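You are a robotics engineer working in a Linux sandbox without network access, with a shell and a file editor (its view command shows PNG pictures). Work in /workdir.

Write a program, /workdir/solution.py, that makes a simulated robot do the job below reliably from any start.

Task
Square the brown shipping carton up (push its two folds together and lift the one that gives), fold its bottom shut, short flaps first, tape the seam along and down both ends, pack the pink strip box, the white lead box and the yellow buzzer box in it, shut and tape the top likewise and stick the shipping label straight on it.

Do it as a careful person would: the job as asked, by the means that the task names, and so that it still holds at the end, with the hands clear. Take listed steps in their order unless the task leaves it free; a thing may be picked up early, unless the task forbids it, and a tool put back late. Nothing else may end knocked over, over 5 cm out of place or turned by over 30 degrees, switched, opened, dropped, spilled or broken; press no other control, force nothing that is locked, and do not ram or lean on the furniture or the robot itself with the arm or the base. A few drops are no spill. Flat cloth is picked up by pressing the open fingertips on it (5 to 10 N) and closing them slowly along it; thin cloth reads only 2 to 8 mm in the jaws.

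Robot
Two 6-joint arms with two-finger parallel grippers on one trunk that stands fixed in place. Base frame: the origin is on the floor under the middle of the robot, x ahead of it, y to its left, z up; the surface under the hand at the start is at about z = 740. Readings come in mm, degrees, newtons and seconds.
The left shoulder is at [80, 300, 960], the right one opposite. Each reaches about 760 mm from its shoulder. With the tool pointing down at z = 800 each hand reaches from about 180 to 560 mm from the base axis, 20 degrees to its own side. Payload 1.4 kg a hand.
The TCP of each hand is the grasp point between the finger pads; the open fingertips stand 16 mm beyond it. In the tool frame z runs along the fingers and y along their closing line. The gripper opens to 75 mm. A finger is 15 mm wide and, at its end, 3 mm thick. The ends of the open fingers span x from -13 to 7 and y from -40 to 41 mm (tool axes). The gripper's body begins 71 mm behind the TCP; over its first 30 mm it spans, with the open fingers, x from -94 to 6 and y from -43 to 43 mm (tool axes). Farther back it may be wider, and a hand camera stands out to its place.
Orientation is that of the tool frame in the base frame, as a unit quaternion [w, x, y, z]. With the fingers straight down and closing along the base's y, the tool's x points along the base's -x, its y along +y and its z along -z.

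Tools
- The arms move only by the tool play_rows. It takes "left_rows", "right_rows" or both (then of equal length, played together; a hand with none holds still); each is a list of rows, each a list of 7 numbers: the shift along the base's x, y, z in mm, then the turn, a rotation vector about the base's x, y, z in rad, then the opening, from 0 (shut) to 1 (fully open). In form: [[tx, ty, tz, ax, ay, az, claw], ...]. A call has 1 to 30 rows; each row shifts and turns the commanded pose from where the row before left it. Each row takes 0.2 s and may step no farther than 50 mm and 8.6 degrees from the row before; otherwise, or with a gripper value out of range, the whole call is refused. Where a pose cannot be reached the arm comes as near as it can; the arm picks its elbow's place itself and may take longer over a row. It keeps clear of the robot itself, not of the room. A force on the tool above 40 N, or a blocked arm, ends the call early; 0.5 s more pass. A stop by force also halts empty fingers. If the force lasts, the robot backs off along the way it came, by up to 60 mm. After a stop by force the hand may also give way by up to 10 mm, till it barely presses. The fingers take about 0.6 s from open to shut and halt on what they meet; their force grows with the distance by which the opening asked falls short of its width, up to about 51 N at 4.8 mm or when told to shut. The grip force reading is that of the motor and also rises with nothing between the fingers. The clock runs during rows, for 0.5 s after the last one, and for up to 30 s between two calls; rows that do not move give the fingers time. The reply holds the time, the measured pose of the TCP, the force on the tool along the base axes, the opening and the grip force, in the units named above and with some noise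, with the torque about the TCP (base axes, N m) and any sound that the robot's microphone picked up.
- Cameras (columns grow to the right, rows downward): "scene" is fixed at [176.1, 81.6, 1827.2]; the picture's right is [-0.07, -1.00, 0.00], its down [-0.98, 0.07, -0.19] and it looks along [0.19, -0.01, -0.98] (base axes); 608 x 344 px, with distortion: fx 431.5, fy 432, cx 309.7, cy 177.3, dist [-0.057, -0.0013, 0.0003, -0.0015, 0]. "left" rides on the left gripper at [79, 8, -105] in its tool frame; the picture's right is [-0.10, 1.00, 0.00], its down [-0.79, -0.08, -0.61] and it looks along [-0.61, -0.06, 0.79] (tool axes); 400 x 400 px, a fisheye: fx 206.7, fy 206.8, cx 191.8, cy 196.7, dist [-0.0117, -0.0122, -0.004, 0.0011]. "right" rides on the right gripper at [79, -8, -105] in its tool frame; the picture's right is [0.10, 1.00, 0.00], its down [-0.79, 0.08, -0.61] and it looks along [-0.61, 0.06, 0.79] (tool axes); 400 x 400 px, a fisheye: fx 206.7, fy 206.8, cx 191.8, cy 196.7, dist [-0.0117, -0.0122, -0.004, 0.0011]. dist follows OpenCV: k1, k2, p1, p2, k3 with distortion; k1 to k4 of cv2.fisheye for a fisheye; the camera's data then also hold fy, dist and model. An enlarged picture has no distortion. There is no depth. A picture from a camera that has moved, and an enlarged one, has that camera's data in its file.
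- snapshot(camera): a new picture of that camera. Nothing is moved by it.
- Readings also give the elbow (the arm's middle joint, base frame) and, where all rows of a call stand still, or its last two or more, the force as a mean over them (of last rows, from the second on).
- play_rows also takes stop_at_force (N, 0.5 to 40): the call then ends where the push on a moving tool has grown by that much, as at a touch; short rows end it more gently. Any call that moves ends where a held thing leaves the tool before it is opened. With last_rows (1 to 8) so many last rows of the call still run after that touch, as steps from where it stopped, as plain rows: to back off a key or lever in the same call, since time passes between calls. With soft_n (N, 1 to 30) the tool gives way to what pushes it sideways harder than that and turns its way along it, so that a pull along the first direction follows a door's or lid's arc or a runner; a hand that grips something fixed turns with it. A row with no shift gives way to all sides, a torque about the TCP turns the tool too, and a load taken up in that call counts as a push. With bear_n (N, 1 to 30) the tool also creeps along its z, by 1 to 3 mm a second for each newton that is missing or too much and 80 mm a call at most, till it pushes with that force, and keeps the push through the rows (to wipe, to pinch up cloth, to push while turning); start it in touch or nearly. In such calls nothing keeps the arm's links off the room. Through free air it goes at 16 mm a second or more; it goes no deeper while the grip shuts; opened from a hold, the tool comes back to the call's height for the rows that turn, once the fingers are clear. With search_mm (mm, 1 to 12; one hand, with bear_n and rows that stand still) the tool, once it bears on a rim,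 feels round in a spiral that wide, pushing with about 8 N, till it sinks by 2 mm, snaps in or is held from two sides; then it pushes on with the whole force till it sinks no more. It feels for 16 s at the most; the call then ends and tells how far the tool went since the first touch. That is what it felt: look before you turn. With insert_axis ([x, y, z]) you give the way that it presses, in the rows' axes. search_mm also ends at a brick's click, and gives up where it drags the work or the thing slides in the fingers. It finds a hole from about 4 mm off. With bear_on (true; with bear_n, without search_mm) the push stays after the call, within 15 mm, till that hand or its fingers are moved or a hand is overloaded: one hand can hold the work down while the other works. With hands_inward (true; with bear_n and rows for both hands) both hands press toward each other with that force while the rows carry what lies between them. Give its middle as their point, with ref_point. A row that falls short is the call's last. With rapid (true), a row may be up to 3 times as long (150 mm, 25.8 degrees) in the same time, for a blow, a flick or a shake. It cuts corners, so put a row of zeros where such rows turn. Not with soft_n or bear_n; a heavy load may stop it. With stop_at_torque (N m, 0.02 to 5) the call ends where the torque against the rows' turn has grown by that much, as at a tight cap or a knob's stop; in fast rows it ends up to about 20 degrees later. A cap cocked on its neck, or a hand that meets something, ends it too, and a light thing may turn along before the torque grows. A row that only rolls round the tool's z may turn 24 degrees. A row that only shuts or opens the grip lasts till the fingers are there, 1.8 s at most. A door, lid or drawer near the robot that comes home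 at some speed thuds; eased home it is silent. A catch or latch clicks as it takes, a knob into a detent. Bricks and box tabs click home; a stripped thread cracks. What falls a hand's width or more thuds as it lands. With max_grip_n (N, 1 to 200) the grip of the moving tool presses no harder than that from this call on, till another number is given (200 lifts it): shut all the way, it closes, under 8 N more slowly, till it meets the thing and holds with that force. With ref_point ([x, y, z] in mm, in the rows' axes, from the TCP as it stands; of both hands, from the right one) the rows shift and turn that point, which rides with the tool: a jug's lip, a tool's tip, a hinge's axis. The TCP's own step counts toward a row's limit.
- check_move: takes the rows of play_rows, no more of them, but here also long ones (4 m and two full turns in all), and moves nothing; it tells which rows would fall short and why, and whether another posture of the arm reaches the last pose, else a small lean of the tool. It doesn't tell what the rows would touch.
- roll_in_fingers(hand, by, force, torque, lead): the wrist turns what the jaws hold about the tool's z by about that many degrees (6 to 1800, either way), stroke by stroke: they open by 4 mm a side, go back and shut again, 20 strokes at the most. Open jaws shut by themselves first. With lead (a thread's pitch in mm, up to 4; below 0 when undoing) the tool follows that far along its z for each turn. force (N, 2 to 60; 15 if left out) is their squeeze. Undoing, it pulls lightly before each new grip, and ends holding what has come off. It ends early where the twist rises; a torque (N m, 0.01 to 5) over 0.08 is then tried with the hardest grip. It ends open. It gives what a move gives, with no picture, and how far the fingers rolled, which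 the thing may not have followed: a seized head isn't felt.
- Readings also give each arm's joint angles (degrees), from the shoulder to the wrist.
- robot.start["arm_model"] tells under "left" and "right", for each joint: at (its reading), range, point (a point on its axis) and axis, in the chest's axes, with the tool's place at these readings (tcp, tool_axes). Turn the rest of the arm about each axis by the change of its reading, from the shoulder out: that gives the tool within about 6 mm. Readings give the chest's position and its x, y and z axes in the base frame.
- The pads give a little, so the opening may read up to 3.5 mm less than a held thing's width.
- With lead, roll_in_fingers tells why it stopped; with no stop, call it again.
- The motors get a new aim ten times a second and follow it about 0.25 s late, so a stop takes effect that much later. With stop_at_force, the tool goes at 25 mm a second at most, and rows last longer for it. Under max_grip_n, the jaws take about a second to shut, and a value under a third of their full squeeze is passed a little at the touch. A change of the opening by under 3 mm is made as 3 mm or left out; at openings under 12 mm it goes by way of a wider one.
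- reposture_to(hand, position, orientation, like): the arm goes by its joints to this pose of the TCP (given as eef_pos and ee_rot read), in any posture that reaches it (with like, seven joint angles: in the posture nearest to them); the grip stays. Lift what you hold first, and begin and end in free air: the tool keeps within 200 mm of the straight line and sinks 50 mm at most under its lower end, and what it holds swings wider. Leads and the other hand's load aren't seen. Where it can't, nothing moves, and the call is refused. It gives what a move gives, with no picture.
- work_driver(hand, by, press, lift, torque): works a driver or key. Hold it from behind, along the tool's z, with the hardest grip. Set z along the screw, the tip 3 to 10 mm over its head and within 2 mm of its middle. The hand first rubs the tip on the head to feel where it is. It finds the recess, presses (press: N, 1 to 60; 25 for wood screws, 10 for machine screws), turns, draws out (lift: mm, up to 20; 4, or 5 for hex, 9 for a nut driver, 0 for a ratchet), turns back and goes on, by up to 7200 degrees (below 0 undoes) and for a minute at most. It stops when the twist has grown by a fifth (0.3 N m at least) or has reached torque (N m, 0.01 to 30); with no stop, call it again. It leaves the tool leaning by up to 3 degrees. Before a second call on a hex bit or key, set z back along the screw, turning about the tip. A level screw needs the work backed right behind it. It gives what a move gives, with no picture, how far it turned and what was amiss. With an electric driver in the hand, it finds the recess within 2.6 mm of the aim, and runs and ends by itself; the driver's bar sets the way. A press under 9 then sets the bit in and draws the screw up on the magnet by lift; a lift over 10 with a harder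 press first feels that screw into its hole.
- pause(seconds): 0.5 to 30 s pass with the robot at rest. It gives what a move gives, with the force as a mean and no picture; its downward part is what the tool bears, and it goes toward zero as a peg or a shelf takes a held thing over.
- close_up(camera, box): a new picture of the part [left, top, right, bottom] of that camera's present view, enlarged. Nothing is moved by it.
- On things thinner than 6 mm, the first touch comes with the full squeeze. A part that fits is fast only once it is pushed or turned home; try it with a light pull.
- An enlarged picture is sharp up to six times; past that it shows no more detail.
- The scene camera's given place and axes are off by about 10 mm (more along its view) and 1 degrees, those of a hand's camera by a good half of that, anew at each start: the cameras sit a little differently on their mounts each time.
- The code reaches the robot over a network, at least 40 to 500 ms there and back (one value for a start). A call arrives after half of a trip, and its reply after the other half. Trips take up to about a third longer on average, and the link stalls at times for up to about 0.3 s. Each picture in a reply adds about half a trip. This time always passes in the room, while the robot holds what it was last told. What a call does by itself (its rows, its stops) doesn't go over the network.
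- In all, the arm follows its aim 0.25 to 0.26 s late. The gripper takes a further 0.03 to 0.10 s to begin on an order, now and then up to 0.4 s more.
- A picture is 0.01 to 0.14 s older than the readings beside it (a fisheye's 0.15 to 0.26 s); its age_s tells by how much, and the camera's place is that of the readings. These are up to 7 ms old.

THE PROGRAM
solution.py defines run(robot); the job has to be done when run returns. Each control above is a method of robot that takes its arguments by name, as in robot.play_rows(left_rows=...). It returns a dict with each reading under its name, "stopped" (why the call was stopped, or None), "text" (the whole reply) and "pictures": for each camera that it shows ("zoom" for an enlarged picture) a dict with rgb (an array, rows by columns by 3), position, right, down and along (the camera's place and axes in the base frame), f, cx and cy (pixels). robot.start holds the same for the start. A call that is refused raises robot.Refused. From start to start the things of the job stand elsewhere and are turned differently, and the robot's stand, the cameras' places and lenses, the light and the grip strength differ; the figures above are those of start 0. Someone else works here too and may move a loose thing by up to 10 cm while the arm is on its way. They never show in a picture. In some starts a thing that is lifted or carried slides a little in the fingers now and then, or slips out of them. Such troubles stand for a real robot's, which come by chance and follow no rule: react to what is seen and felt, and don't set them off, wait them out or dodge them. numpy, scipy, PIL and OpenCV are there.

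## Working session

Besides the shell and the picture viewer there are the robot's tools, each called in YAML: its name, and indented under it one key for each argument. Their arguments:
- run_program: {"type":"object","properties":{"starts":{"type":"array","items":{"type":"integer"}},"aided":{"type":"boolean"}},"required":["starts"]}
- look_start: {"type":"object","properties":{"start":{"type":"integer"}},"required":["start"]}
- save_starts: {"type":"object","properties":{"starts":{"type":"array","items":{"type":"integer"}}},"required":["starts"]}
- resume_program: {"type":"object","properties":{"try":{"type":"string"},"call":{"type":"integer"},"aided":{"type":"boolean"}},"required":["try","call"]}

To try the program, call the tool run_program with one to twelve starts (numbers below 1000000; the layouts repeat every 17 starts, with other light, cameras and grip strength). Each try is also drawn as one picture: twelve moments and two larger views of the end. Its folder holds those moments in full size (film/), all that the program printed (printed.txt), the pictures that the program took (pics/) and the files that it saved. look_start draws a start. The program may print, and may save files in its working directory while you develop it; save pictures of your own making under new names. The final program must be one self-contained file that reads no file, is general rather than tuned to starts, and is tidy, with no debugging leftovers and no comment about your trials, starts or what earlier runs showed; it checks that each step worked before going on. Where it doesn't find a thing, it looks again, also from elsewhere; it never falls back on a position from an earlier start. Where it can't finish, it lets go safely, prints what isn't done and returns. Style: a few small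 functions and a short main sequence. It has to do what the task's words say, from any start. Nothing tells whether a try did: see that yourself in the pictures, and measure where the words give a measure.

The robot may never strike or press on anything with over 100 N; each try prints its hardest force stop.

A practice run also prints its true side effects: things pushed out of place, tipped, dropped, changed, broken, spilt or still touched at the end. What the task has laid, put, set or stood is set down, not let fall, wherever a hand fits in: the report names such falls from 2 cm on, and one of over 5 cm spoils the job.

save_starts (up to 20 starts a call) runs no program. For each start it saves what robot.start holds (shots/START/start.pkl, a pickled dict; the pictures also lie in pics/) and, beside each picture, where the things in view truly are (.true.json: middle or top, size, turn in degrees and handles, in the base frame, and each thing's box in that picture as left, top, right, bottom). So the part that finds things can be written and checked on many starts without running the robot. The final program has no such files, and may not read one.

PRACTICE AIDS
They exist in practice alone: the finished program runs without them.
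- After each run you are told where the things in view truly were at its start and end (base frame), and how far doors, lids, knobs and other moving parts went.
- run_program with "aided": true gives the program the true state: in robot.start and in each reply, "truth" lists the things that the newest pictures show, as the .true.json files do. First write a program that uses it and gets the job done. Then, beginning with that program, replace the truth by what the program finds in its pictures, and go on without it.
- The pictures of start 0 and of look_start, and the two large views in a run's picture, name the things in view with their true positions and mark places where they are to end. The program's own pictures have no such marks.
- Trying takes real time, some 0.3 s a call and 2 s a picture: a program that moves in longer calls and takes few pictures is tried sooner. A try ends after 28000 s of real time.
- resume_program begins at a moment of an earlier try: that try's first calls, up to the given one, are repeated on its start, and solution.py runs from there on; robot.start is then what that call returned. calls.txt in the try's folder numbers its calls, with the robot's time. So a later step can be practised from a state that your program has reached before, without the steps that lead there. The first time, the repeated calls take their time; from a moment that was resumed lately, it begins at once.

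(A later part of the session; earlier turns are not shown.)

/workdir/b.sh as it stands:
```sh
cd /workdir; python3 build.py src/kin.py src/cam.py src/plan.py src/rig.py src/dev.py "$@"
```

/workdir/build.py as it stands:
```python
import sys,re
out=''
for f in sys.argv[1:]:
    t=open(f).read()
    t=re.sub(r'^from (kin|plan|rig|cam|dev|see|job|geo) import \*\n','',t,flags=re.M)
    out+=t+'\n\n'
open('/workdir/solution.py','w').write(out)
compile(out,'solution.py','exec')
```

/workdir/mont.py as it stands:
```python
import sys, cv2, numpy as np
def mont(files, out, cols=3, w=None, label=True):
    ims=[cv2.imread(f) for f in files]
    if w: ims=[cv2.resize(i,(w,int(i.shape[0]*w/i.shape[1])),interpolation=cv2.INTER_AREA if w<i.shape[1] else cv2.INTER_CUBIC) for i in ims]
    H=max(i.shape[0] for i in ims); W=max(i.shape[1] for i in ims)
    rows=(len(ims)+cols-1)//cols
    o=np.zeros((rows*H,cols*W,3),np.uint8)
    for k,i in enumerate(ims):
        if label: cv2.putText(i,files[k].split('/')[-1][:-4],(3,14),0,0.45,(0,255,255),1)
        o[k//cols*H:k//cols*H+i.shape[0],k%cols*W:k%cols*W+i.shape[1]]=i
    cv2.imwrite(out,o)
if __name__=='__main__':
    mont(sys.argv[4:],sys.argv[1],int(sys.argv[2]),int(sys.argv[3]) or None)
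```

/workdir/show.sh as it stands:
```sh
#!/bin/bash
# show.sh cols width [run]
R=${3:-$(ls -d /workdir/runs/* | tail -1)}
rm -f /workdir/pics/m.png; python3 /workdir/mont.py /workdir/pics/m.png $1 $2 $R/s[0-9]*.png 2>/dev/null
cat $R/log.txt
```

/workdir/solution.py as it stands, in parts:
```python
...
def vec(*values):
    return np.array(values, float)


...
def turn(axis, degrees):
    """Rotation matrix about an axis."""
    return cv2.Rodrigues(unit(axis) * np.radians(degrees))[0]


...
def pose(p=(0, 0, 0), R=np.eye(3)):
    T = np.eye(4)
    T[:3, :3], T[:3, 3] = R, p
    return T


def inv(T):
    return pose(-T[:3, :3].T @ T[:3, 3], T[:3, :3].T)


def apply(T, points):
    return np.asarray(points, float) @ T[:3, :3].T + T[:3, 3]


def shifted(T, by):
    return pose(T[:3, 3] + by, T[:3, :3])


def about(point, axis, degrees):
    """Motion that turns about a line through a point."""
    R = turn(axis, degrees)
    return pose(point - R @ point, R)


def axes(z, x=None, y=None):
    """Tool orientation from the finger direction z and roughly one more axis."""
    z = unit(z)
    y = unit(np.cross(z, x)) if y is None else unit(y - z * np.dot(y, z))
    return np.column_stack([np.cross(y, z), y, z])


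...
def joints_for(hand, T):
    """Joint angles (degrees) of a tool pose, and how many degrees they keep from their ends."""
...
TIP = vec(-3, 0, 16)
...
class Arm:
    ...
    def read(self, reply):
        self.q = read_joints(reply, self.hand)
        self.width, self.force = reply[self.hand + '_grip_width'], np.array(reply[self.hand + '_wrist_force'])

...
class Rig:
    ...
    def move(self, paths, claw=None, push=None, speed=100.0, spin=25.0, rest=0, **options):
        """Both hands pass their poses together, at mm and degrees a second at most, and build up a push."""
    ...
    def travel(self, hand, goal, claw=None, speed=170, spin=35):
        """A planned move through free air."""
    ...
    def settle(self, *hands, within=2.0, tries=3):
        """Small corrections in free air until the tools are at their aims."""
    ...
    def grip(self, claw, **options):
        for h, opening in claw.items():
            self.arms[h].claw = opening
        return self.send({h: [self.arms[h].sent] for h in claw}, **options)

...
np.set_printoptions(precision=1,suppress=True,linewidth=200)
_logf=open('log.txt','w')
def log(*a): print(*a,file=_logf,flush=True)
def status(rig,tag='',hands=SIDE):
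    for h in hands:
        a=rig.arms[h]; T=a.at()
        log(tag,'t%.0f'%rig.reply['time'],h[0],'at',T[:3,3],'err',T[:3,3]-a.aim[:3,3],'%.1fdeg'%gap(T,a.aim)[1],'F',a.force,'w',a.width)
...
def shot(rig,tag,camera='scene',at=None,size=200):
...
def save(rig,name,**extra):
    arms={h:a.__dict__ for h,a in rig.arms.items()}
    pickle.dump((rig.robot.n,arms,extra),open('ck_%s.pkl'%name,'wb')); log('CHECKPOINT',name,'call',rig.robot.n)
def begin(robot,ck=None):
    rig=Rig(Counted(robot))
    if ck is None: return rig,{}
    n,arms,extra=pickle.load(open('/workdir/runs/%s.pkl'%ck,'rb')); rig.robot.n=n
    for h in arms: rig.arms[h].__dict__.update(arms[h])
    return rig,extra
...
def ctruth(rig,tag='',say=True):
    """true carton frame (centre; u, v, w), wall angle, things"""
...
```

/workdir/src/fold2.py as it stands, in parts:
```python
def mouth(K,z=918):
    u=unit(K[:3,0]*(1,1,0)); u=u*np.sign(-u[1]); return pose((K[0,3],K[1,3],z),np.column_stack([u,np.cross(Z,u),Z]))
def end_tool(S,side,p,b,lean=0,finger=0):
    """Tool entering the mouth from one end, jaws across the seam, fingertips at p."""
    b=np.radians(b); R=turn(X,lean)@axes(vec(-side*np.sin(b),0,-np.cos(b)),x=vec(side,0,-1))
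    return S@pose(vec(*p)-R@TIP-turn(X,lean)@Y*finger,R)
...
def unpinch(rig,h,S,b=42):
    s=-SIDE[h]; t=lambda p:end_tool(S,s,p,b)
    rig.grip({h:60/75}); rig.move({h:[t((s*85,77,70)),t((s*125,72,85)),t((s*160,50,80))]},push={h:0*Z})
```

View /workdir/pics/m.png

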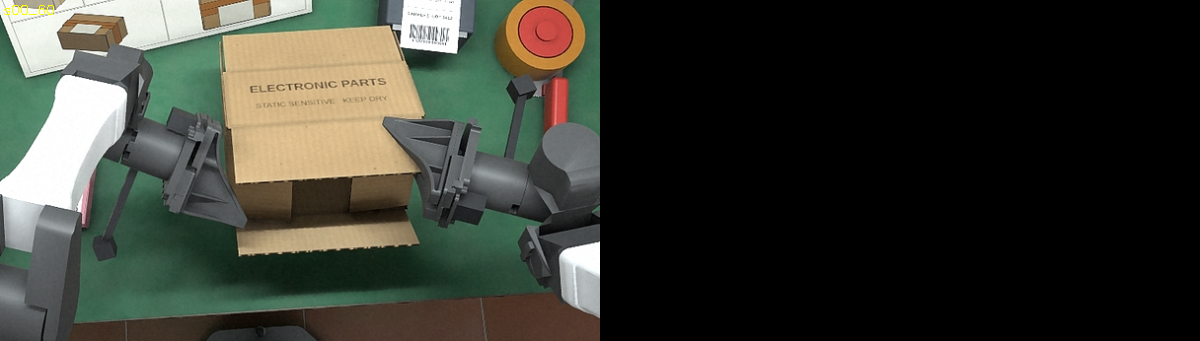

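```bash
cd /workdir; cat > src/fold3.py <<'E'
def flap_tool(S,a=0,r=52,u=88,b=58):
    """The left hand's fingers astride the far long flap, which is folded by a."""
    return about(apply(S,(0,77,0)),S[:3,0],a)@end_tool(S,-1,(-u,77,r),b)
def take_flap(rig,S):
    rig.move({'left':[flap_tool(S,0,80,150),flap_tool(S,0,70,122)]},{'left':55/75},{'left':0*Z}); rig.settle('left')
    rig.move({'left':flap_tool(S)},speed=60); rig.settle('left'); rig.grip({'left':0}); status(rig,'pinch',['left'])
def bridge_tool(S,p,b=47,yaw=14):
    b=np.radians(b); R=turn(Z,yaw)@axes((-np.sin(b),0,-np.cos(b)),x=(-1,0,1)); return S@pose(vec(*p)-R@TIP,R)
def bridge(rig,S):
    L,R=rig.arms['left'],rig.arms['right']
    rig.travel('right',bridge_tool(S,(40,-30,100)),0); rig.move({'right':bridge_tool(S,(-50,-44,55))}); rig.settle('right')
    rig.move({'right':bridge_tool(S,(-52,-44,2))},push={'right':-4*Z},speed=40); ctruth(rig,'bridge'); status(rig,'bridge'); shot(rig,'bridge',at=(380,-30,900),size=200)
    rig.move({'left':[flap_tool(S,a) for a in (14,27,40)]},spin=14); ctruth(rig,'40'); status(rig,'40')
    rig.move({'right':[bridge_tool(S,(-40,-44,40)),bridge_tool(S,(20,-44,100))]},push={'right':0*Z})
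    rig.move({'left':[flap_tool(S,a) for a in (52,64,76)]},spin=14); ctruth(rig,'76'); status(rig,'76'); save(rig,'rolled',S=S)
def arc(S,a,u=10,r=58):
    """The right hand's near fingertip on the near long flap, which is folded by a."""
    a=np.radians(a); return end_tool(S,1,(u,-77+r*np.sin(a)-5*np.cos(a)+38,r*np.cos(a)+4*np.sin(a)),34)
def front(rig,S):
    L,R=rig.arms['left'],rig.arms['right']; w=S[:3,1]; F=lambda a:5*(w*np.cos(np.radians(a))-Z*np.sin(np.radians(a)))
    rig.travel('right',shifted(arc(S,-14),40*Z),1); rig.move({'right':arc(S,-14)}); rig.settle('right')
    for A in ((0,12,25),(38,50),(64,78)):
        rig.move({'right':[arc(S,a) for a in A]},push={'right':[F(a) for a in A]},speed=25); ctruth(rig,'front %d'%A[-1]); status(rig,'front')
    rig.move({'right':end_tool(S,1,(10,0,12),34)},{'right':56/75},{'right':-9*Z},speed=30); ctruth(rig,'cover'); shot(rig,'cover',at=(380,-30,900),size=200)
    rig.grip({'left':16/75}); rig.move({'left':[flap_tool(S,76,60,112),flap_tool(S,76,64,150)]},speed=40); ctruth(rig,'out')
    rig.move({'right':end_tool(S,1,(10,0,4),34)},{'right':44/75},{'right':-11*Z},speed=30); K,th,T=ctruth(rig,'shut'); status(rig,'shut'); shot(rig,'shut',at=(380,-30,900),size=200); save(rig,'shut',S=mouth(K))
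E
cat > src/e22.py <<'E'
def run(robot):
    rig,ex=begin(robot,'056_start0/ck_short2'); K,th,T=ctruth(rig,'begin'); S=mouth(K); L=rig.arms['left']; A=L.aim; d=vec(15,-20,0)
    rig.move({'left':[shifted(A,6*Z),shifted(A,d+6*Z),shifted(A,d)]},speed=50)
    unpinch(rig,'left',S); K,th,T=ctruth(rig,'free'); S=mouth(K)
    take_flap(rig,S); K,th,T=ctruth(rig,'taken'); S=mouth(K); save(rig,'taken',S=S)
    bridge(rig,S); K,th,T=ctruth(rig); S=mouth(K)
    if T['c back bottom flap']['now']>55: front(rig,S)
E
./b.sh src/fold2.py src/fold3.py src/e22.py; python3 - <<'E'
from lib import *
exec(open('solution.py').read().replace("open('log.txt','w')","open('/dev/null','w')"))
S=pose((397,-50,918),np.column_stack([-Y,X,Z]))
for p in ((40,-30,100),(-50,-44,55),(-52,-44,2)): print(joints_for('right',bridge_tool(S,p)), apply(inv(S)@bridge_tool(S,p),(-94,0,-71)))
for a in (0,40,76): print(joints_for('left',flap_tool(S,a)))
print(joints_for('left',flap_tool(S,0,80,150)))
for a in (-14,40,78): print(joints_for('right',arc(S,a)))
print(joints_for('right',shifted(arc(S,-14),40*Z)))
E
```

```text
(array([ 8.8, 19. , 90.1, 76.4, 46.7, 82.4]), np.float64(11.565244935976636)) [162.    0.4  92.8]
(array([ 23.4,  19.1, 100.6,  50.4,  46.2, 103.6]), np.float64(14.39190731006208)) [ 72.  -13.6  47.8]
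(array([ 23.7,  23.4, 107.5,  38.9,  46.1, 104. ]), np.float64(13.97941213044004)) [ 70.  -13.6  -5.2]
(array([-17.3,  29.6,  79. ,  45.9, -54.1,  59.5]), np.float64(33.94483097747234))
(array([-23.6,   4.7, 128.9, -11.7, -39.9,  66.5]), np.float64(46.05220872479953))
(array([-28.7,  19.2, 153.9, -74.6, -29.8,  82.3]), np.float64(13.398962458953875))
(array([ -9.2,  29.3,  72.1,  64.3, -56.8,  73. ]), np.float64(23.697348062646597))
(array([ 31.6,   6.7,  98.2,  55.6,  28.4, -53.4]), np.float64(32.406571088840415))
(array([ 27.4,  17.5,  86.8,  58.5,  29.8, -57.9]), np.float64(29.509163431422735))
(array([ 25.9,  22.6,  86.8,  54.2,  30.2, -59.6]), np.float64(33.842942667912645))
(array([ 31.6,   7.3,  88.5,  64.8,  28.4, -53.4]), np.float64(23.226938616137957))
```

resume_program:
  try: "056_start0"
  call: 102
  aided: true

```text
start 0: the program ran to its end; ended at 191 s after 48 calls; force stops 0; side effects: ship carton back is still touched; ship carton back bottom is still touched; picture: runs/065_start0/film.png
truly, at the start (base frame, mm): pink strip box middle [420.0, 270.0, 758.0], turned 171.0 degrees; brown shipping carton inside top [348.0, 84.0, 818.0], turned -87.0 degrees; white lead box middle [317.0, 406.0, 759.0], turned -175.0 degrees; yellow buzzer box middle [477.0, 471.0, 757.0], turned 65.0 degrees; shipping label middle [613.0, -229.0, 815.0], turned -101.0 degrees; brown shipping carton back bottom flap middle [311.0, -68.0, 751.0], turned to 0.0 degrees (shut 90.0, open 0.0); brown shipping carton front bottom flap middle [303.0, 81.0, 742.0], turned to 0.0 degrees (shut 90.0, open 0.0); brown shipping carton left bottom flap middle [306.0, 117.0, 748.0], turned to 0.0 degrees (shut 90.0, open 0.0); brown shipping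 carton back wall middle [400.0, -64.0, 751.0], turned to 178.0 degrees (shut 90.0, open 0.0); brown shipping carton left wall middle [390.0, 121.0, 748.0], turned to 2.0 degrees (shut 90.0, open 0.0); brown shipping carton back top flap middle [489.0, -59.0, 751.0], turned to 0.0 degrees (shut 90.0, open 0.0); brown shipping carton front top flap middle [481.0, 91.0, 742.0], turned to 0.0 degrees (shut 90.0, open 0.0); brown shipping carton left top flap middle [475.0, 126.0, 748.0], turned to 0.0 degrees (shut 90.0, open 0.0)
truly, at the end (base frame, mm): brown shipping carton middle [271.0, -57.0, 866.0], turned -89.0 degrees; pink strip box middle [420.0, 270.0, 758.0], turned 171.0 degrees; white lead box middle [317.0, 406.0, 759.0], turned -175.0 degrees; yellow buzzer box middle [477.0, 471.0, 757.0], turned 65.0 degrees; shipping label middle [613.0, -229.0, 815.0], turned -101.0 degrees; brown shipping carton back bottom flap middle [389.0, -58.0, 930.0], turned to 69.8 degrees (shut 90.0, open 0.0); brown shipping carton right bottom flap middle [349.0, -131.0, 914.0], turned to 88.8 degrees (shut 90.0, open 0.0); brown shipping carton back wall middle [424.0, -58.0, 866.0], turned to 91.2 degrees (shut 90.0, open 0.0); brown shipping carton left wall middle [347.0, 55.0, 866.0], turned to 88.8 degrees (shut 90.0, open 0.0); brown shipping carton left bottom flap middle [346.0, 16.0, 915.0], turned to 88.0 degrees (shut 90.0, open 0.0); brown shipping carton right wall middle [349.0, -169.0, 866.0], turned to 88.8 degrees (shut 90.0, open 0.0); brown shipping carton front bottom flap middle [262.0, -57.0, 954.0], turned to -13.1 degrees (shut 90.0, open 0.0); brown shipping carton back top flap middle [424.0, -58.0, 778.0], turned to 0.5 degrees (shut 90.0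, open 0.0); brown shipping carton left top flap middle [347.0, 55.0, 782.0], turned to -1.2 degrees (shut 90.0, open 0.0); brown shipping carton right top flap middle [349.0, -169.0, 782.0], turned to -0.0 degrees (shut 90.0, open 0.0); brown shipping carton front top flap middle [271.0, -57.0, 778.0], turned to 1.1 degrees (shut 90.0, open 0.0)
truly, parts that move: brown shipping carton back bottom flap turns from 90 (shut) to 0 (open) degrees: 0 at the start, -3.9 to 71 on the way, 69.8 at the end; brown shipping carton front bottom flap turns from 90 (shut) to 0 (open) degrees: 0 at the start, -30.3 to 0 on the way, -13.1 at the end; brown shipping carton left bottom flap turns from 90 (shut) to 0 (open) degrees: 0 at the start, 0 to 96.1 on the way, 88 at the end; brown shipping carton back wall turns from 90 (shut) to 0 (open) degrees: 178 at the start, 91.2 to 178 on the way, 91.2 at the end; brown shipping carton left wall turns from 90 (shut) to 0 (open) degrees: 2 at the start, 2 to 88.8 on the way, 88.8 at the end; brown shipping carton back top flap turns from 90 (shut) to 0 (open) degrees: 0 at the start, -2 to 0.5 on the way, 0.5 at the end; brown shipping carton front top flap turns from 90 (shut) to 0 (open) degrees: 0 at the start, -8.2 to 2.3 on the way, 1.1 at the end; brown shipping carton left top flap turns from 90 (shut) to 0 (open) degrees: 0 at the start, -1.3 to 0 on the way, -1.2 at the end
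```

```bash
cd /workdir; ./show.sh 2 600
```

```text
   begin th=87 bT=-2 fB=-2 fT=2 lB=61 lT=-1 rB=123 | c [382.8 -30.5 866.3] yaw -87.5 uz -0.00 v [ 0.  0. -1.] 
   free th=87 bB=-4 fB=-2 fT=1 lB=61 lT=-1 rB=103 | c [388.  -43.8 866.3] yaw -88.5 uz 0.00 v [ 0. -0. -1.] 
pinch t148 l at [464.6  61.5 977.1] err [2.4 0.1 1.1] 0.3deg F [-3.6 -0.2 -0.3] w 2.4
   taken th=87 fB=-1 lB=61 lT=-1 rB=92 | c [382.8 -44.8 866.8] yaw -87.2 uz 0.00 v [ 0. -0. -1.] 
CHECKPOINT taken call 117
   bridge th=87 fB=-1 lB=95 lT=-1 rB=116 | c [383.5 -40.5 866.3] yaw -87.7 uz 0.00 v [-0. -0. -1.] 
bridge t160 l at [464.8  63.  976.5] err [2.7 1.6 0.6] 0.3deg F [-2.3  1.7  0. ] w 2.6
bridge t160 r at [336.6 -10.3 926.9] err [-2.5 -6.1 -6.2] 2.9deg F [-0.2 -1.6  6.2] w 0.0
   40 th=87 bB=39 fB=-1 lB=96 lT=-1 rB=117 | c [381.1 -38.4 866.5] yaw -85.8 uz -0.00 v [ 0.  0. -1.] 
40 t164 l at [419.9  66.6 962.3] err [ 2.4  6.4 -0.1] 1.5deg F [3.5 5.1 2.3] w 2.6
40 t164 r at [335.2  -9.3 924.8] err [-4.  -5.1 -8.3] 3.0deg F [ 0.4 -2.4  8.3] w 0.0
   76 th=87 bB=68 fB=-23 fT=-8 lB=87 lT=-1 rB=89 | c [385.  -49.9 882. ] yaw -87.3 uz 0.04 v [ 0.16 -0.04 -0.99] 
76 t170 l at [398.3  55.7 951. ] err [-0.3 -3.6 19. ] 5.0deg F [-1.4  2.7 11. ] w 2.8
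76 t170 r at [ 343.3  -75.7 1030.3] err [ 0.6  0.5 -0.8] 0.2deg F [ 0.1  0.6 -1.7] w 0.0
CHECKPOINT rolled call 130
    th=87 bB=68 fB=-23 fT=-8 lB=87 lT=-1 rB=89 | c [385.  -49.9 882.1] yaw -87.3 uz 0.04 v [ 0.16 -0.03 -0.99] 
   front 25 th=87 bB=68 fB=-24 lB=87 lT=-1 rB=89 | c [384.8 -50.2 882.2] yaw -87.4 uz 0.04 v [ 0.16 -0.03 -0.99] 
front t181 l at [397.4  54.8 951.6] err [-1.2 -4.5 19.6] 5.0deg F [-1.6  2.4 10.3] w 2.8
front t181 r at [392.8 -71.3 982.1] err [25.8  0.9 -1.8] 5.8deg F [-5.2 -1.7 -2.1] w 74.8
   front 50 th=87 bB=68 fB=-24 lB=87 lT=-1 rB=89 | c [385.2 -50.  882.2] yaw -87.2 uz 0.04 v [ 0.16 -0.03 -0.99] 
front t183 l at [397.5  55.5 951.1] err [-1.1 -3.7 19.1] 4.9deg F [-2.1  1.6  9.6] w 2.8
front t183 r at [407.2 -73.2 959.8] err [ 19.   -2.  -10.2] 3.7deg F [-4.4 -0.4 -1.6] w 74.8
   front 78 th=88 bB=70 fB=-28 lB=88 lT=-1 rB=89 | c [383.1 -49.5 878.1] yaw -86.7 uz 0.04 v [ 0.11 -0.03 -0.99] 
front t185 l at [397.7  56.5 944.6] err [-0.9 -2.7 12.6] 3.9deg F [-0.6  0.7  8.1] w 2.8
front t185 r at [409.1 -73.3 939.7] err [ 6.4 -2.7 -5.9] 1.9deg F [-0.5 -0.2  5.5] w 75.0
   cover th=88 bB=71 fB=-30 lB=88 lT=-1 rB=89 | c [373.  -53.4 874. ] yaw -88.4 uz 0.02 v [ 0.09 -0.02 -1.  ] 
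   out th=89 bB=70 fB=-13 lB=88 lT=-1 rB=89 | c [347.  -57.2 866.3] yaw -89.4 uz -0.00 v [ 0.  0. -1.] 
   shut th=89 bB=70 fB=-13 lB=88 lT=-1 rB=89 | c [347.4 -57.2 866.3] yaw -89.3 uz -0.00 v [-0.  0. -1.] 
shut t191 l at [383.8 114.4 935. ] err [-2.6 -1.1  0.1] 0.6deg F [ 1.1 -1.4 -1.5] w 15.6
shut t191 r at [378.7 -81.1 923.1] err [ -7.3  -9.8 -10.5] 3.8deg F [ 1.4 -1.5 13.7] w 72.4
CHECKPOINT shut call 150
```

```bash
cd /workdir; sed -i 's/def flap_tool(S,a=0,r=52,u=88,b=58)/def flap_tool(S,a=0,r=54,u=88,b=69)/; s/for a in (52,64,76)/for a in (52,62,69)/; s/flap_tool(S,76,60,112),flap_tool(S,76,64,150)/flap_tool(S,70,58,112),flap_tool(S,70,62,150)/; s/flap_tool(S,0,80,150),flap_tool(S,0,70,122)/flap_tool(S,0,70,155),flap_tool(S,0,62,128)/' src/fold3.py; ./b.sh src/fold2.py src/fold3.py src/e22.py
```

```text
(no output)
```

resume_program:
  try: "056_start0"
  call: 102
  aided: true

```text
start 0: the program ran to its end; ended at 190 s after 46 calls; force stops 0; side effects: ship carton back bottom is still touched; picture: runs/066_start0/film.png
truly, at the start (base frame, mm): pink strip box middle [420.0, 270.0, 758.0], turned 171.0 degrees; brown shipping carton inside top [348.0, 84.0, 818.0], turned -87.0 degrees; white lead box middle [317.0, 406.0, 759.0], turned -175.0 degrees; yellow buzzer box middle [477.0, 471.0, 757.0], turned 65.0 degrees; shipping label middle [613.0, -229.0, 815.0], turned -101.0 degrees; brown shipping carton back bottom flap middle [311.0, -68.0, 751.0], turned to 0.0 degrees (shut 90.0, open 0.0); brown shipping carton front bottom flap middle [303.0, 81.0, 742.0], turned to 0.0 degrees (shut 90.0, open 0.0); brown shipping carton left bottom flap middle [306.0, 117.0, 748.0], turned to 0.0 degrees (shut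 90.0, open 0.0); brown shipping carton back wall middle [400.0, -64.0, 751.0], turned to 178.0 degrees (shut 90.0, open 0.0); brown shipping carton left wall middle [390.0, 121.0, 748.0], turned to 2.0 degrees (shut 90.0, open 0.0); brown shipping carton back top flap middle [489.0, -59.0, 751.0], turned to 0.0 degrees (shut 90.0, open 0.0); brown shipping carton front top flap middle [481.0, 91.0, 742.0], turned to 0.0 degrees (shut 90.0, open 0.0); brown shipping carton left top flap middle [475.0, 126.0, 748.0], turned to 0.0 degrees (shut 90.0, open 0.0)
truly, at the end (base frame, mm): brown shipping carton middle [305.0, -50.0, 866.0], turned -84.0 degrees; pink strip box middle [420.0, 270.0, 758.0], turned 171.0 degrees; white lead box middle [317.0, 406.0, 759.0], turned -175.0 degrees; yellow buzzer box middle [477.0, 471.0, 757.0], turned 65.0 degrees; shipping label middle [613.0, -229.0, 815.0], turned -101.0 degrees; brown shipping carton back bottom flap middle [423.0, -43.0, 932.0], turned to 67.4 degrees (shut 90.0, open 0.0); brown shipping carton right bottom flap middle [391.0, -118.0, 914.0], turned to 89.1 degrees (shut 90.0, open 0.0); brown shipping carton front bottom flap middle [332.0, -47.0, 943.0], turned to 46.3 degrees (shut 90.0, open 0.0); brown shipping carton left wall middle [370.0, 67.0, 866.0], turned to 87.4 degrees (shut 90.0, open 0.0); brown shipping carton back wall middle [458.0, -39.0, 866.0], turned to 92.6 degrees (shut 90.0, open 0.0); brown shipping carton left bottom flap middle [372.0, 29.0, 914.0], turned to 88.6 degrees (shut 90.0, open 0.0); brown shipping carton right wall middle [394.0, -156.0, 866.0], turned to 87.4 degrees (shut 90.0, open 0.0); brown shipping carton left top flap middle [370.0, 67.0, 782.0],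 turned to -1.2 degrees (shut 90.0, open 0.0); brown shipping carton back top flap middle [458.0, -40.0, 778.0], turned to 0.7 degrees (shut 90.0, open 0.0); brown shipping carton right top flap middle [394.0, -156.0, 782.0], turned to -0.0 degrees (shut 90.0, open 0.0); brown shipping carton front top flap middle [306.0, -49.0, 778.0], turned to 1.9 degrees (shut 90.0, open 0.0)
truly, parts that move: brown shipping carton back bottom flap turns from 90 (shut) to 0 (open) degrees: 0 at the start, -3.9 to 70.2 on the way, 67.4 at the end; brown shipping carton front bottom flap turns from 90 (shut) to 0 (open) degrees: 0 at the start, -4.6 to 84.7 on the way, 46.3 at the end; brown shipping carton left bottom flap turns from 90 (shut) to 0 (open) degrees: 0 at the start, 0 to 95.7 on the way, 88.6 at the end; brown shipping carton back wall turns from 90 (shut) to 0 (open) degrees: 178 at the start, 92.2 to 178 on the way, 92.6 at the end; brown shipping carton left wall turns from 90 (shut) to 0 (open) degrees: 2 at the start, 2 to 87.7 on the way, 87.4 at the end; brown shipping carton back top flap turns from 90 (shut) to 0 (open) degrees: 0 at the start, -2 to 0.7 on the way, 0.7 at the end; brown shipping carton front top flap turns from 90 (shut) to 0 (open) degrees: 0 at the start, 0 to 2.3 on the way, 1.9 at the end; brown shipping carton left top flap turns from 90 (shut) to 0 (open) degrees: 0 at the start, -1.3 to 0 on the way, -1.2 at the end
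```

```bash
cd /workdir; ./show.sh 3 500
```

```text
   begin th=87 bT=-2 fB=-2 fT=2 lB=61 lT=-1 rB=123 | c [382.8 -30.5 866.3] yaw -87.5 uz -0.00 v [ 0.  0. -1.] 
   free th=87 bB=-4 fB=-2 fT=1 lB=61 lT=-1 rB=103 | c [388.  -43.8 866.3] yaw -88.5 uz 0.00 v [ 0. -0. -1.] 
pinch t146 l at [465.4  62.2 975.9] err [ 3.2 -0.1  1. ] 0.8deg F [-2.3 -0.3  0.6] w 2.4
   taken th=87 fB=-1 lB=61 lT=-1 rB=100 | c [384.5 -44.5 866.6] yaw -87.1 uz -0.00 v [ 0.  0. -1.] 
CHECKPOINT taken call 115
   bridge th=87 fB=-1 lB=93 lT=-1 rB=115 | c [383.  -43.5 866.3] yaw -87.9 uz 0.00 v [ 0. -0. -1.] 
bridge t158 l at [465.3  62.6 975.7] err [3.1 0.3 0.7] 0.9deg F [-0.8  2.4  0. ] w 2.6
bridge t158 r at [338.  -14.4 928.3] err [ -2.7 -10.4  -4.8] 3.6deg F [-1.2 -4.2  9.8] w 0.0
   40 th=87 bB=38 fB=-1 lB=96 lT=-1 rB=118 | c [381.5 -39.8 866.3] yaw -86.0 uz 0.00 v [ 0. -0. -1.] 
40 t162 l at [421.6  67.3 961.8] err [2.  5.9 0.2] 1.9deg F [5.  4.7 2.2] w 2.6
40 t162 r at [336.3 -12.  924.1] err [-4.4 -8.  -9. ] 3.4deg F [-0.6 -3.8  8.3] w 0.0
   76 th=87 bB=67 fB=-1 lB=87 lT=-1 rB=91 | c [387.  -47.8 872.4] yaw -85.3 uz 0.03 v [ 0.04 -0.03 -1.  ] 
76 t167 l at [405.8  59.5 941.5] err [ 2.8 -1.1  3.1] 0.9deg F [0.6 0.6 3.9] w 2.6
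76 t167 r at [ 343.8  -77.1 1030.9] err [-0.5 -1.1 -0.2] 0.2deg F [ 0.4 -0.1 -1.3] w 0.0
CHECKPOINT rolled call 127
    th=87 bB=67 fB=-1 lB=87 lT=-1 rB=89 | c [387.  -47.8 872.4] yaw -85.3 uz 0.03 v [ 0.04 -0.03 -1.  ] 
   front 25 th=88 bB=69 fB=36 lB=88 lT=-1 rB=89 | c [394.5 -40.  866.3] yaw -83.1 uz -0.00 v [-0.  0. -1.] 
front t179 l at [410.4  65.8 935.9] err [ 7.3  5.3 -2.5] 2.9deg F [2.6 1.1 2.6] w 2.4
front t179 r at [ 389.6  -69.  1000.4] err [19.9  1.7 16.6] 6.1deg F [-5.1 -2.7  4.7] w 75.0
   front 50 th=88 bB=69 fB=62 lB=89 lT=-1 rB=89 | c [394.5 -40.  866.3] yaw -83.0 uz 0.00 v [-0. -0. -1.] 
front t181 l at [410.4  65.8 935.9] err [ 7.3  5.3 -2.5] 2.9deg F [0.9 0.8 2.1] w 2.4
front t181 r at [412.4 -64.7 973.5] err [21.5  4.3  3.6] 4.7deg F [-5.1 -2.2  3.8] w 74.8
   front 78 th=88 bB=70 fB=66 lB=89 lT=-1 rB=89 | c [394.  -39.7 866.3] yaw -83.1 uz -0.00 v [ 0.  0. -1.] 
front t183 l at [410.1  66.  936. ] err [ 7.1  5.4 -2.4] 3.0deg F [1.8 1.5 1.4] w 2.4
front t183 r at [414.7 -63.7 970.1] err [ 9.3  4.1 24.6] 4.8deg F [-0.5 -1.7 15.3] w 74.8
   cover th=88 bB=70 fB=66 lB=89 lT=-1 rB=89 | c [394.6 -39.2 866.3] yaw -83.0 uz -0.00 v [ 0.  0. -1.] 
   out th=88 bB=66 fB=85 lB=90 lT=-1 rB=89 | c [380.7 -44.5 866.3] yaw -83.7 uz -0.00 v [ 0.  0. -1.] 
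   shut th=87 bB=67 fB=46 lB=89 lT=-1 rB=89 | c [381.6 -44.5 866.3] yaw -83.7 uz -0.00 v [-0.  0. -1.] 
shut t190 l at [386.8 118.6 937.8] err [-2.5 -0.4 -2.4] 0.4deg F [ 1.9 -1.5 -1.9] w 15.6
shut t190 r at [401.7 -67.  945.9] err [13.   2.2 12.4] 4.6deg F [-0.1 -2.  16.2] w 45.2
CHECKPOINT shut call 148
```

```bash
cd /workdir; python3 - <<'E'
s=open('src/fold3.py').read()
s=s[:s.index('def front(')]+'''def front(rig,S):
    L,R=rig.arms['left'],rig.arms['right']; t=lambda *p:end_tool(S,1,p,34)
    rig.travel('right',shifted(arc(S,-14),40*Z),1); rig.move({'right':arc(S,-14)}); rig.settle('right')
    rig.move({'right':[arc(S,a,r=55) for a in (0,15,30,45)]+[t(10,0,30)]},speed=35); rig.settle('right'); ctruth(rig,'front'); status(rig,'front')
    rig.move({'right':t(10,0,14)},{'right':60/75},{'right':-3*Z},speed=30); ctruth(rig,'cover'); status(rig,'cover')
    rig.grip({'left':16/75}); rig.move({'left':[flap_tool(S,70,58,112),flap_tool(S,70,62,150)]},speed=40); K,th,T=ctruth(rig,'out'); S=mouth(K)
    rig.move({'right':t(10,0,3)},{'right':50/75},{'right':-8*Z},speed=30); K,th,T=ctruth(rig,'shut'); status(rig,'shut'); S=mouth(K)
    l=lambda *p:end_tool(S,-1,p,34)
    rig.move({'left':[l(-150,10,70),l(-85,0,30)]},{'left':1}); rig.settle('left'); rig.move({'left':l(-85,0,3)},push={'left':-8*Z},speed=30)
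    rig.move({'right':[t(20,0,30),t(80,0,70)]},push={'right':0*Z}); K,th,T=ctruth(rig,'left holds'); status(rig,'shut')
    shot(rig,'shut',at=(380,-30,900),size=200); save(rig,'shut',S=mouth(K))
'''
open('src/fold3.py','w').write(s)
E
cat > src/e22.py <<'E'
def run(robot):
    rig,ex=begin(robot,'066_start0/ck_rolled'); K,th,T=ctruth(rig,'begin'); S=mouth(K)
    front(rig,S)
E
./b.sh src/fold2.py src/fold3.py src/e22.py
```

```text
(no output)
```

resume_program:
  try: "066_start0"
  call: 127
  aided: true

```text
start 0: the program ran to its end; ended at 199 s after 26 calls; force stops 0; side effects: ship carton back bottom is still touched; ship carton front bottom is still touched; picture: runs/067_start0/film.png
truly, at the start (base frame, mm): pink strip box middle [420.0, 270.0, 758.0], turned 171.0 degrees; brown shipping carton inside top [348.0, 84.0, 818.0], turned -87.0 degrees; white lead box middle [317.0, 406.0, 759.0], turned -175.0 degrees; yellow buzzer box middle [477.0, 471.0, 757.0], turned 65.0 degrees; shipping label middle [613.0, -229.0, 815.0], turned -101.0 degrees; brown shipping carton back bottom flap middle [311.0, -68.0, 751.0], turned to 0.0 degrees (shut 90.0, open 0.0); brown shipping carton front bottom flap middle [303.0, 81.0, 742.0], turned to 0.0 degrees (shut 90.0, open 0.0); brown shipping carton left bottom flap middle [306.0, 117.0, 748.0], turned to 0.0 degrees (shut 90.0, open 0.0); brown shipping carton back wall middle [400.0, -64.0, 751.0], turned to 178.0 degrees (shut 90.0, open 0.0); brown shipping carton left wall middle [390.0, 121.0, 748.0], turned to 2.0 degrees (shut 90.0, open 0.0); brown shipping carton back top flap middle [489.0, -59.0, 751.0], turned to 0.0 degrees (shut 90.0, open 0.0); brown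 shipping carton front top flap middle [481.0, 91.0, 742.0], turned to 0.0 degrees (shut 90.0, open 0.0); brown shipping carton left top flap middle [475.0, 126.0, 748.0], turned to 0.0 degrees (shut 90.0, open 0.0)
truly, at the end (base frame, mm): brown shipping carton middle [317.0, -46.0, 866.0], turned -83.0 degrees; pink strip box middle [420.0, 270.0, 758.0], turned 171.0 degrees; brown shipping carton inside top [393.0, -37.0, 911.0], turned -83.0 degrees; white lead box middle [317.0, 406.0, 759.0], turned -175.0 degrees; yellow buzzer box middle [477.0, 471.0, 757.0], turned 65.0 degrees; shipping label middle [613.0, -229.0, 815.0], turned -101.0 degrees; brown shipping carton left bottom flap middle [383.0, 33.0, 913.0], turned to 90.0 degrees (shut 90.0, open 0.0); brown shipping carton left wall middle [381.0, 71.0, 866.0], turned to 87.4 degrees (shut 90.0, open 0.0); brown shipping carton right bottom flap middle [403.0, -113.0, 913.0], turned to 90.0 degrees (shut 90.0, open 0.0); brown shipping carton front bottom flap middle [355.0, -42.0, 917.0], turned to 90.3 degrees (shut 90.0, open 0.0); brown shipping carton back bottom flap middle [432.0, -39.0, 917.0], turned to 90.3 degrees (shut 90.0, open 0.0); brown shipping carton right wall middle [406.0, -151.0, 866.0], turned to 87.4 degrees (shut 90.0, open 0.0); brown shipping carton left top flap middle [381.0, 72.0, 781.0], turned to -1.2 degrees (shut 90.0, open 0.0); brown shipping carton back wall middle [470.0, -35.0, 866.0], turned to 92.6 degrees (shut 90.0, open 0.0); brown shipping carton front top flap middle [316.0, -46.0, 778.0], turned to -0.7 degrees (shut 90.0, open 0.0); brown shipping carton back top flap middle [469.0, -35.0, 778.0], turned to 2.4 degrees (shut 90.0, open 0.0)
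truly, parts that move: brown shipping carton back bottom flap turns from 90 (shut) to 0 (open) degrees: 0 at the start, -3.9 to 90.3 on the way, 90.3 at the end; brown shipping carton front bottom flap turns from 90 (shut) to 0 (open) degrees: 0 at the start, -6.2 to 90.3 on the way, 90.3 at the end; brown shipping carton left bottom flap turns from 90 (shut) to 0 (open) degrees: 0 at the start, 0 to 95.7 on the way, 90 at the end; brown shipping carton back wall turns from 90 (shut) to 0 (open) degrees: 178 at the start, 92.3 to 178 on the way, 92.6 at the end; brown shipping carton left wall turns from 90 (shut) to 0 (open) degrees: 2 at the start, 2 to 87.7 on the way, 87.4 at the end; brown shipping carton back top flap turns from 90 (shut) to 0 (open) degrees: 0 at the start, -2 to 2.4 on the way, 2.4 at the end; brown shipping carton front top flap turns from 90 (shut) to 0 (open) degrees: 0 at the start, -0.7 to 3.1 on the way, -0.7 at the end; brown shipping carton left top flap turns from 90 (shut) to 0 (open) degrees: 0 at the start, -1.3 to 0 on the way, -1.2 at the end
```

```bash
cd /workdir; ./show.sh 3 500
```

```text
   begin th=87 bB=67 fB=-1 lB=87 lT=-1 rB=89 | c [387.  -47.8 872.4] yaw -85.3 uz 0.03 v [ 0.04 -0.03 -1.  ] 
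   front th=88 bB=69 fB=58 lB=89 lT=-1 rB=89 | c [388.  -42.5 866.3] yaw -84.3 uz 0.00 v [ 0.  0. -1.] 
front t182 l at [406.3  63.1 936.4] err [ 3.3  2.5 -2. ] 1.6deg F [ 1.7 -0.1  2.1] w 2.4
front t182 r at [385.7 -65.5 964.8] err [-3.   3.6  5.2] 1.2deg F [-0.6  1.4  1.4] w 75.0
   cover th=88 bB=69 fB=65 lB=89 lT=-1 rB=89 | c [391.  -41.2 866.3] yaw -83.7 uz -0.00 v [ 0.  0. -1.] 
cover t184 l at [408.   64.5 936.2] err [ 5.   3.9 -2.2] 2.3deg F [1.5 0.4 1.2] w 2.4
cover t184 r at [386.5 -65.5 960.5] err [-2.2  3.6 16.9] 2.2deg F [ 1.9 -0.7 15.2] w 60.0
   out th=88 bB=64 fB=71 lB=89 lT=-1 rB=89 | c [391.  -41.  866.3] yaw -83.3 uz -0.00 v [ 0.  0. -1.] 
   shut th=87 bB=84 bT=2 fB=86 lB=90 lT=-1 rB=90 | c [393.5 -40.5 866.3] yaw -83.5 uz -0.00 v [-0.  0. -1.] 
shut t188 l at [388.1 118.3 938.2] err [-1.3 -0.7 -2. ] 0.3deg F [ 2.2 -1.6 -3.1] w 15.6
shut t188 r at [393.1 -61.8 940.8] err [-0.4  0.4  8.2] 1.1deg F [-3.3 -2.8  9.4] w 49.8
   left holds th=87 bB=90 bT=2 fB=90 lB=90 lT=-1 rB=90 | c [393.5 -40.3 866.3] yaw -83.5 uz 0.00 v [ 0. -0. -1.] 
shut t199 l at [372.4  61.9 934. ] err [-10.2   6.6   1.4] 2.1deg F [ 0.4  3.4 18.5] w 74.8
shut t199 r at [ 408.1 -131.2  998.2] err [ 4.3  0.1 -1.4] 0.6deg F [ 0.5  0.8 -1.4] w 50.2
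CHECKPOINT shut call 153
```

```bash
cd /workdir; cat src/e8.py src/e9.py src/e10.py src/e11.py; ls runs/03[0-9]_start0/*.png runs/02[6-9]_start0/*.png | head -70
```

```text
def run(robot):
    rig,ex=begin(robot,'018_start0/ck_sq'); C=ex['C']
    C=pose((390,10,740),turn(Z,-83)); L,R=rig.arms["left"],rig.arms["right"]; u,v=C[:3,0],C[:3,1]
    P=lambda *a:apply(C,a)
    R.point=TIP+(0,9,0)
    rig.move({'right':R.aim,'left':L.aim},push={'right':-1*u-6*Z,'left':0*u})
    rig.move({'left':[shifted(L.aim,-15*u+10*Z),shifted(L.aim,-30*u+70*Z)]}); T=ang(rig,'free')
    def fl(a,r=35,z=75):
        b=np.radians(np.interp(a,[0,90,130],[0,18,27])); a=np.radians(a)
        p=P(-110+r*np.sin(a)-6*np.cos(a),46.5+r*np.cos(a)+6*np.sin(a),z)
        return tool(p,u*np.cos(b)-v*np.sin(b)-0.35*Z,y=-v)
    for a in (0,45,90,130): log(a,joints_for('left',fl(a)))
    rig.move({'left':shifted(fl(0),-30*u)}); rig.settle('left')
    for a0,a1 in ((0,30),(30,60),(60,80),(80,100),(100,115)):
        rig.move({'left':[fl(a) for a in range(a0,a1+1,5)]},speed=50); ang(rig,'fold %d'%a1); status(rig)
    shot(rig,'fold',at=P(0,0,80),size=200); shot(rig,'fold','left')
    rig.move({'right':shifted(R.aim,10*u+20*Z)},push={'right':0*u}); ang(rig,'right off')
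    rig.move({'left':shifted(L.aim,25*v-10*u)},speed=30); ang(rig,'left off')
    rig.move({'left':shifted(L.aim,-60*u+20*Z+10*v)},speed=50); ang(rig,'left off'); rig.robot.pause(seconds=20); ang(rig,'later')
    shot(rig,'off',at=P(0,0,80),size=200); shot(rig,'off','left')
def run(robot):
    rig,ex=begin(robot); cal0(rig); L,R=rig.arms['left'],rig.arms['right']
    rig.swing({'right':tool((400,-420,880),-Z,x=-X)}); v=shot(rig,'gun','right'); 
    T=truth(rig,'right',False)
    for n in T: log(T[n])
    v=rig.look('right',(80,0,320,240)); cv2.imwrite('s01_z.png',v.rgb[:,:,::-1])
    rig.swing({'right':tool((470,-390,830),-Z-0.9*Y,x=X)}) if 0 else None
    rig.swing({'right':tool((470,-400,800),-Z,x=Y)}); v=shot(rig,'gun','right'); 
    v=rig.look('right',(60,40,300,280)); cv2.imwrite('s03_z.png',v.rgb[:,:,::-1])
    save(rig,'gun')
def gunlog(rig,H,tag,cam='scene'):
    T=truth(rig,cam,False); g=T.get('red tape gun'); G=rig.arms['right'].at()@inv(H)
    log(tag,'gun true',g and (g['centre'],g['yaw'],g['tilt'],g.get('handles')),'mine',G[:3,3],apply(G,(-94,-17,0)),[ (n,t) for n,t in T.items() if 'tape' in n and 'gun' not in n])
def run(robot):
    rig,ex=begin(robot); cal0(rig); L,R=rig.arms['left'],rig.arms['right']
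    H=gun_grip(); G=pose((542,-391,769),turn(Z,-10))
    rig.swing({'right':shifted(G@H,90*Z)},claw={'right':0.7}); rig.move({'right':G@H},speed=60); rig.settle('right'); status(rig,'at',['right'])
    rig.grip({'right':0}); status(rig,'shut',['right']); r=rig.robot.pause(seconds=1); log(r['right_wrist_force'],r['right_torque'],r['right_grasp_force'])
    rig.move({'right':shifted(G@H,80*Z)},speed=40); status(rig,'lift',['right']); r=rig.robot.pause(seconds=2); log(r['right_wrist_force'],r['right_torque']); torques(rig,'right'); gunlog(rig,H,'lift','right')
    shot(rig,'lift','right')
    rig.move({'right':shifted(G@H,70*Z)},speed=40); status(rig,'lower',['right']); r=rig.robot.pause(seconds=2); log(r['right_wrist_force'],r['right_torque']); torques(rig,'right')
    rig.move({'right':shifted(G@H,250*Z-50*X)},speed=80); gunlog(rig,H,'high','right')
    rig.swing({'right':gun_at(vec(470,-130,820),turn(Z,165)@X,-20)@H}); rig.settle('right'); status(rig,'up',['right']); gunlog(rig,H,'up'); shot(rig,'up'); shot(rig,'up','right')
    rig.swing({'left':tool((400,130,830),-Z-0.6*Y,x=Y)},claw={'left':0}); shot(rig,'up','left')
    save(rig,'held')
def gunlog(rig,H,tag,cam='scene'):
    T=truth(rig,cam,False); g=T.get('red tape gun'); G=rig.arms['right'].at()@inv(H)
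    log(tag,g and (g['centre'],g['yaw'],g['tilt']),'mine',G[:3,3],'roller',apply(G,ROLLER),'F',rig.arms['right'].force,[ (n,t) for n,t in T.items() if 'tape' in n and 'gun' not in n],[l for l in rig.reply['text'].split('\n') if 'sound' in l or 'hear' in l])
def run(robot):
    rig,ex=begin(robot,'031_start0/ck_held'); L,R=rig.arms['left'],rig.arms['right']
    H=shifted(gun_grip(),16*X); s=turn(Z,183)@X
    R.weight,R.weight_at,R.point=4.7,apply(inv(H),(10,-5,0)),apply(inv(H),ROLLER)
    rig.move({'left':tool((400,185,830),-Z-0.9*Y,x=Y)})
    rig.move({'left':tool((390,190,748),-Z-0.9*Y,x=Y)},push={'left':-8*Z})
    p=vec(420,123,763); a0=-25; tilt=0
    g=lambda d,z,a:about(p+d*s+z*Z,s,tilt)@gun_at(p+d*s+z*Z,s,a)@H
    log(joints_for('right',g(0,0,a0)),joints_for('right',g(90,0,a0)))
    rig.move({'right':g(0,30,a0)}); rig.settle('right'); gunlog(rig,H,'above'); ang(rig)
    rig.move({'right':g(0,0,a0)},speed=25)
    rig.move({'right':g(0,0,a0)},push={'right':-10*Z}); rig.robot.pause(seconds=2); gunlog(rig,H,'press')
    rig.move({'right':g(100,0,a0)},speed=25); gunlog(rig,H,'rolled'); shot(rig,'rolled',at=(400,100,780),size=150)
    rig.move({'right':g(110,40,a0)},push={'right':0*Z},speed=40); gunlog(rig,H,'lifted')
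    shot(rig,'lift',at=(400,100,780),size=150); shot(rig,'l','left')
runs/026_start0/film.png
runs/026_start0/s00_sq.png
runs/026_start0/s01_down.png
runs/026_start0/s02_fold.png
runs/026_start0/s03_off.png
runs/027_start0/film.png
runs/027_start0/s00_fold.png
runs/027_start0/s01_fold.png
runs/027_start0/s02_off.png
runs/027_start0/s03_off.png
runs/028_start0/film.png
runs/028_start0/s00_fold.png
runs/028_start0/s01_fold.png
runs/028_start0/s02_off.png
runs/028_start0/s03_off.png
runs/029_start0/film.png
runs/029_start0/s00_fold.png
runs/029_start0/s01_fold.png
runs/029_start0/s02_off.png
runs/029_start0/s03_off.png
runs/030_start0/film.png
runs/030_start0/s00_gun.png
runs/030_start0/s01_gun.png
runs/030_start0/s01_z.png
runs/030_start0/s03_z.png
runs/031_start0/film.png
runs/031_start0/s00_lift.png
runs/031_start0/s01_up.png
runs/031_start0/s02_up.png
runs/031_start0/s03_up.png
runs/032_start0/film.png
runs/032_start0/s00_above.png
runs/032_start0/s01_rolled.png
runs/032_start0/s02_lean.png
runs/032_start0/s03_off.png
runs/032_start0/s04_side.png
runs/032_start0/s09_z.png
runs/033_start0/film.png
runs/034_start0/film.png
runs/034_start0/s00_rolled.png
runs/034_start0/s01_rolled.png
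runs/034_start0/s02_rolled.png
runs/035_start0/film.png
runs/035_start0/s00_rolled.png
runs/035_start0/s01_lift.png
runs/035_start0/s02_l.png
runs/036_start0/film.png
runs/037_start0/film.png
runs/038_start0/film.png
runs/038_start0/s00_under.png
runs/038_start0/s01_stood.png
runs/038_start0/s02_stood.png
runs/039_start0/film.png
runs/039_start0/s00_wall.png
runs/039_start0/s01_short.png
runs/039_start0/s02_pinch.png
runs/039_start0/s03_roll.png
```

```bash
cd /workdir; python3 mont.py pics/m.png 3 500 runs/030_start0/s01_z.png runs/030_start0/s03_z.png runs/032_start0/s09_z.png runs/032_start0/s04_side.png runs/035_start0/s01_lift.png runs/035_start0/s02_l.png; ls runs/00[1-3]*/*.png
```

```text
runs/003_start0/film.png
```

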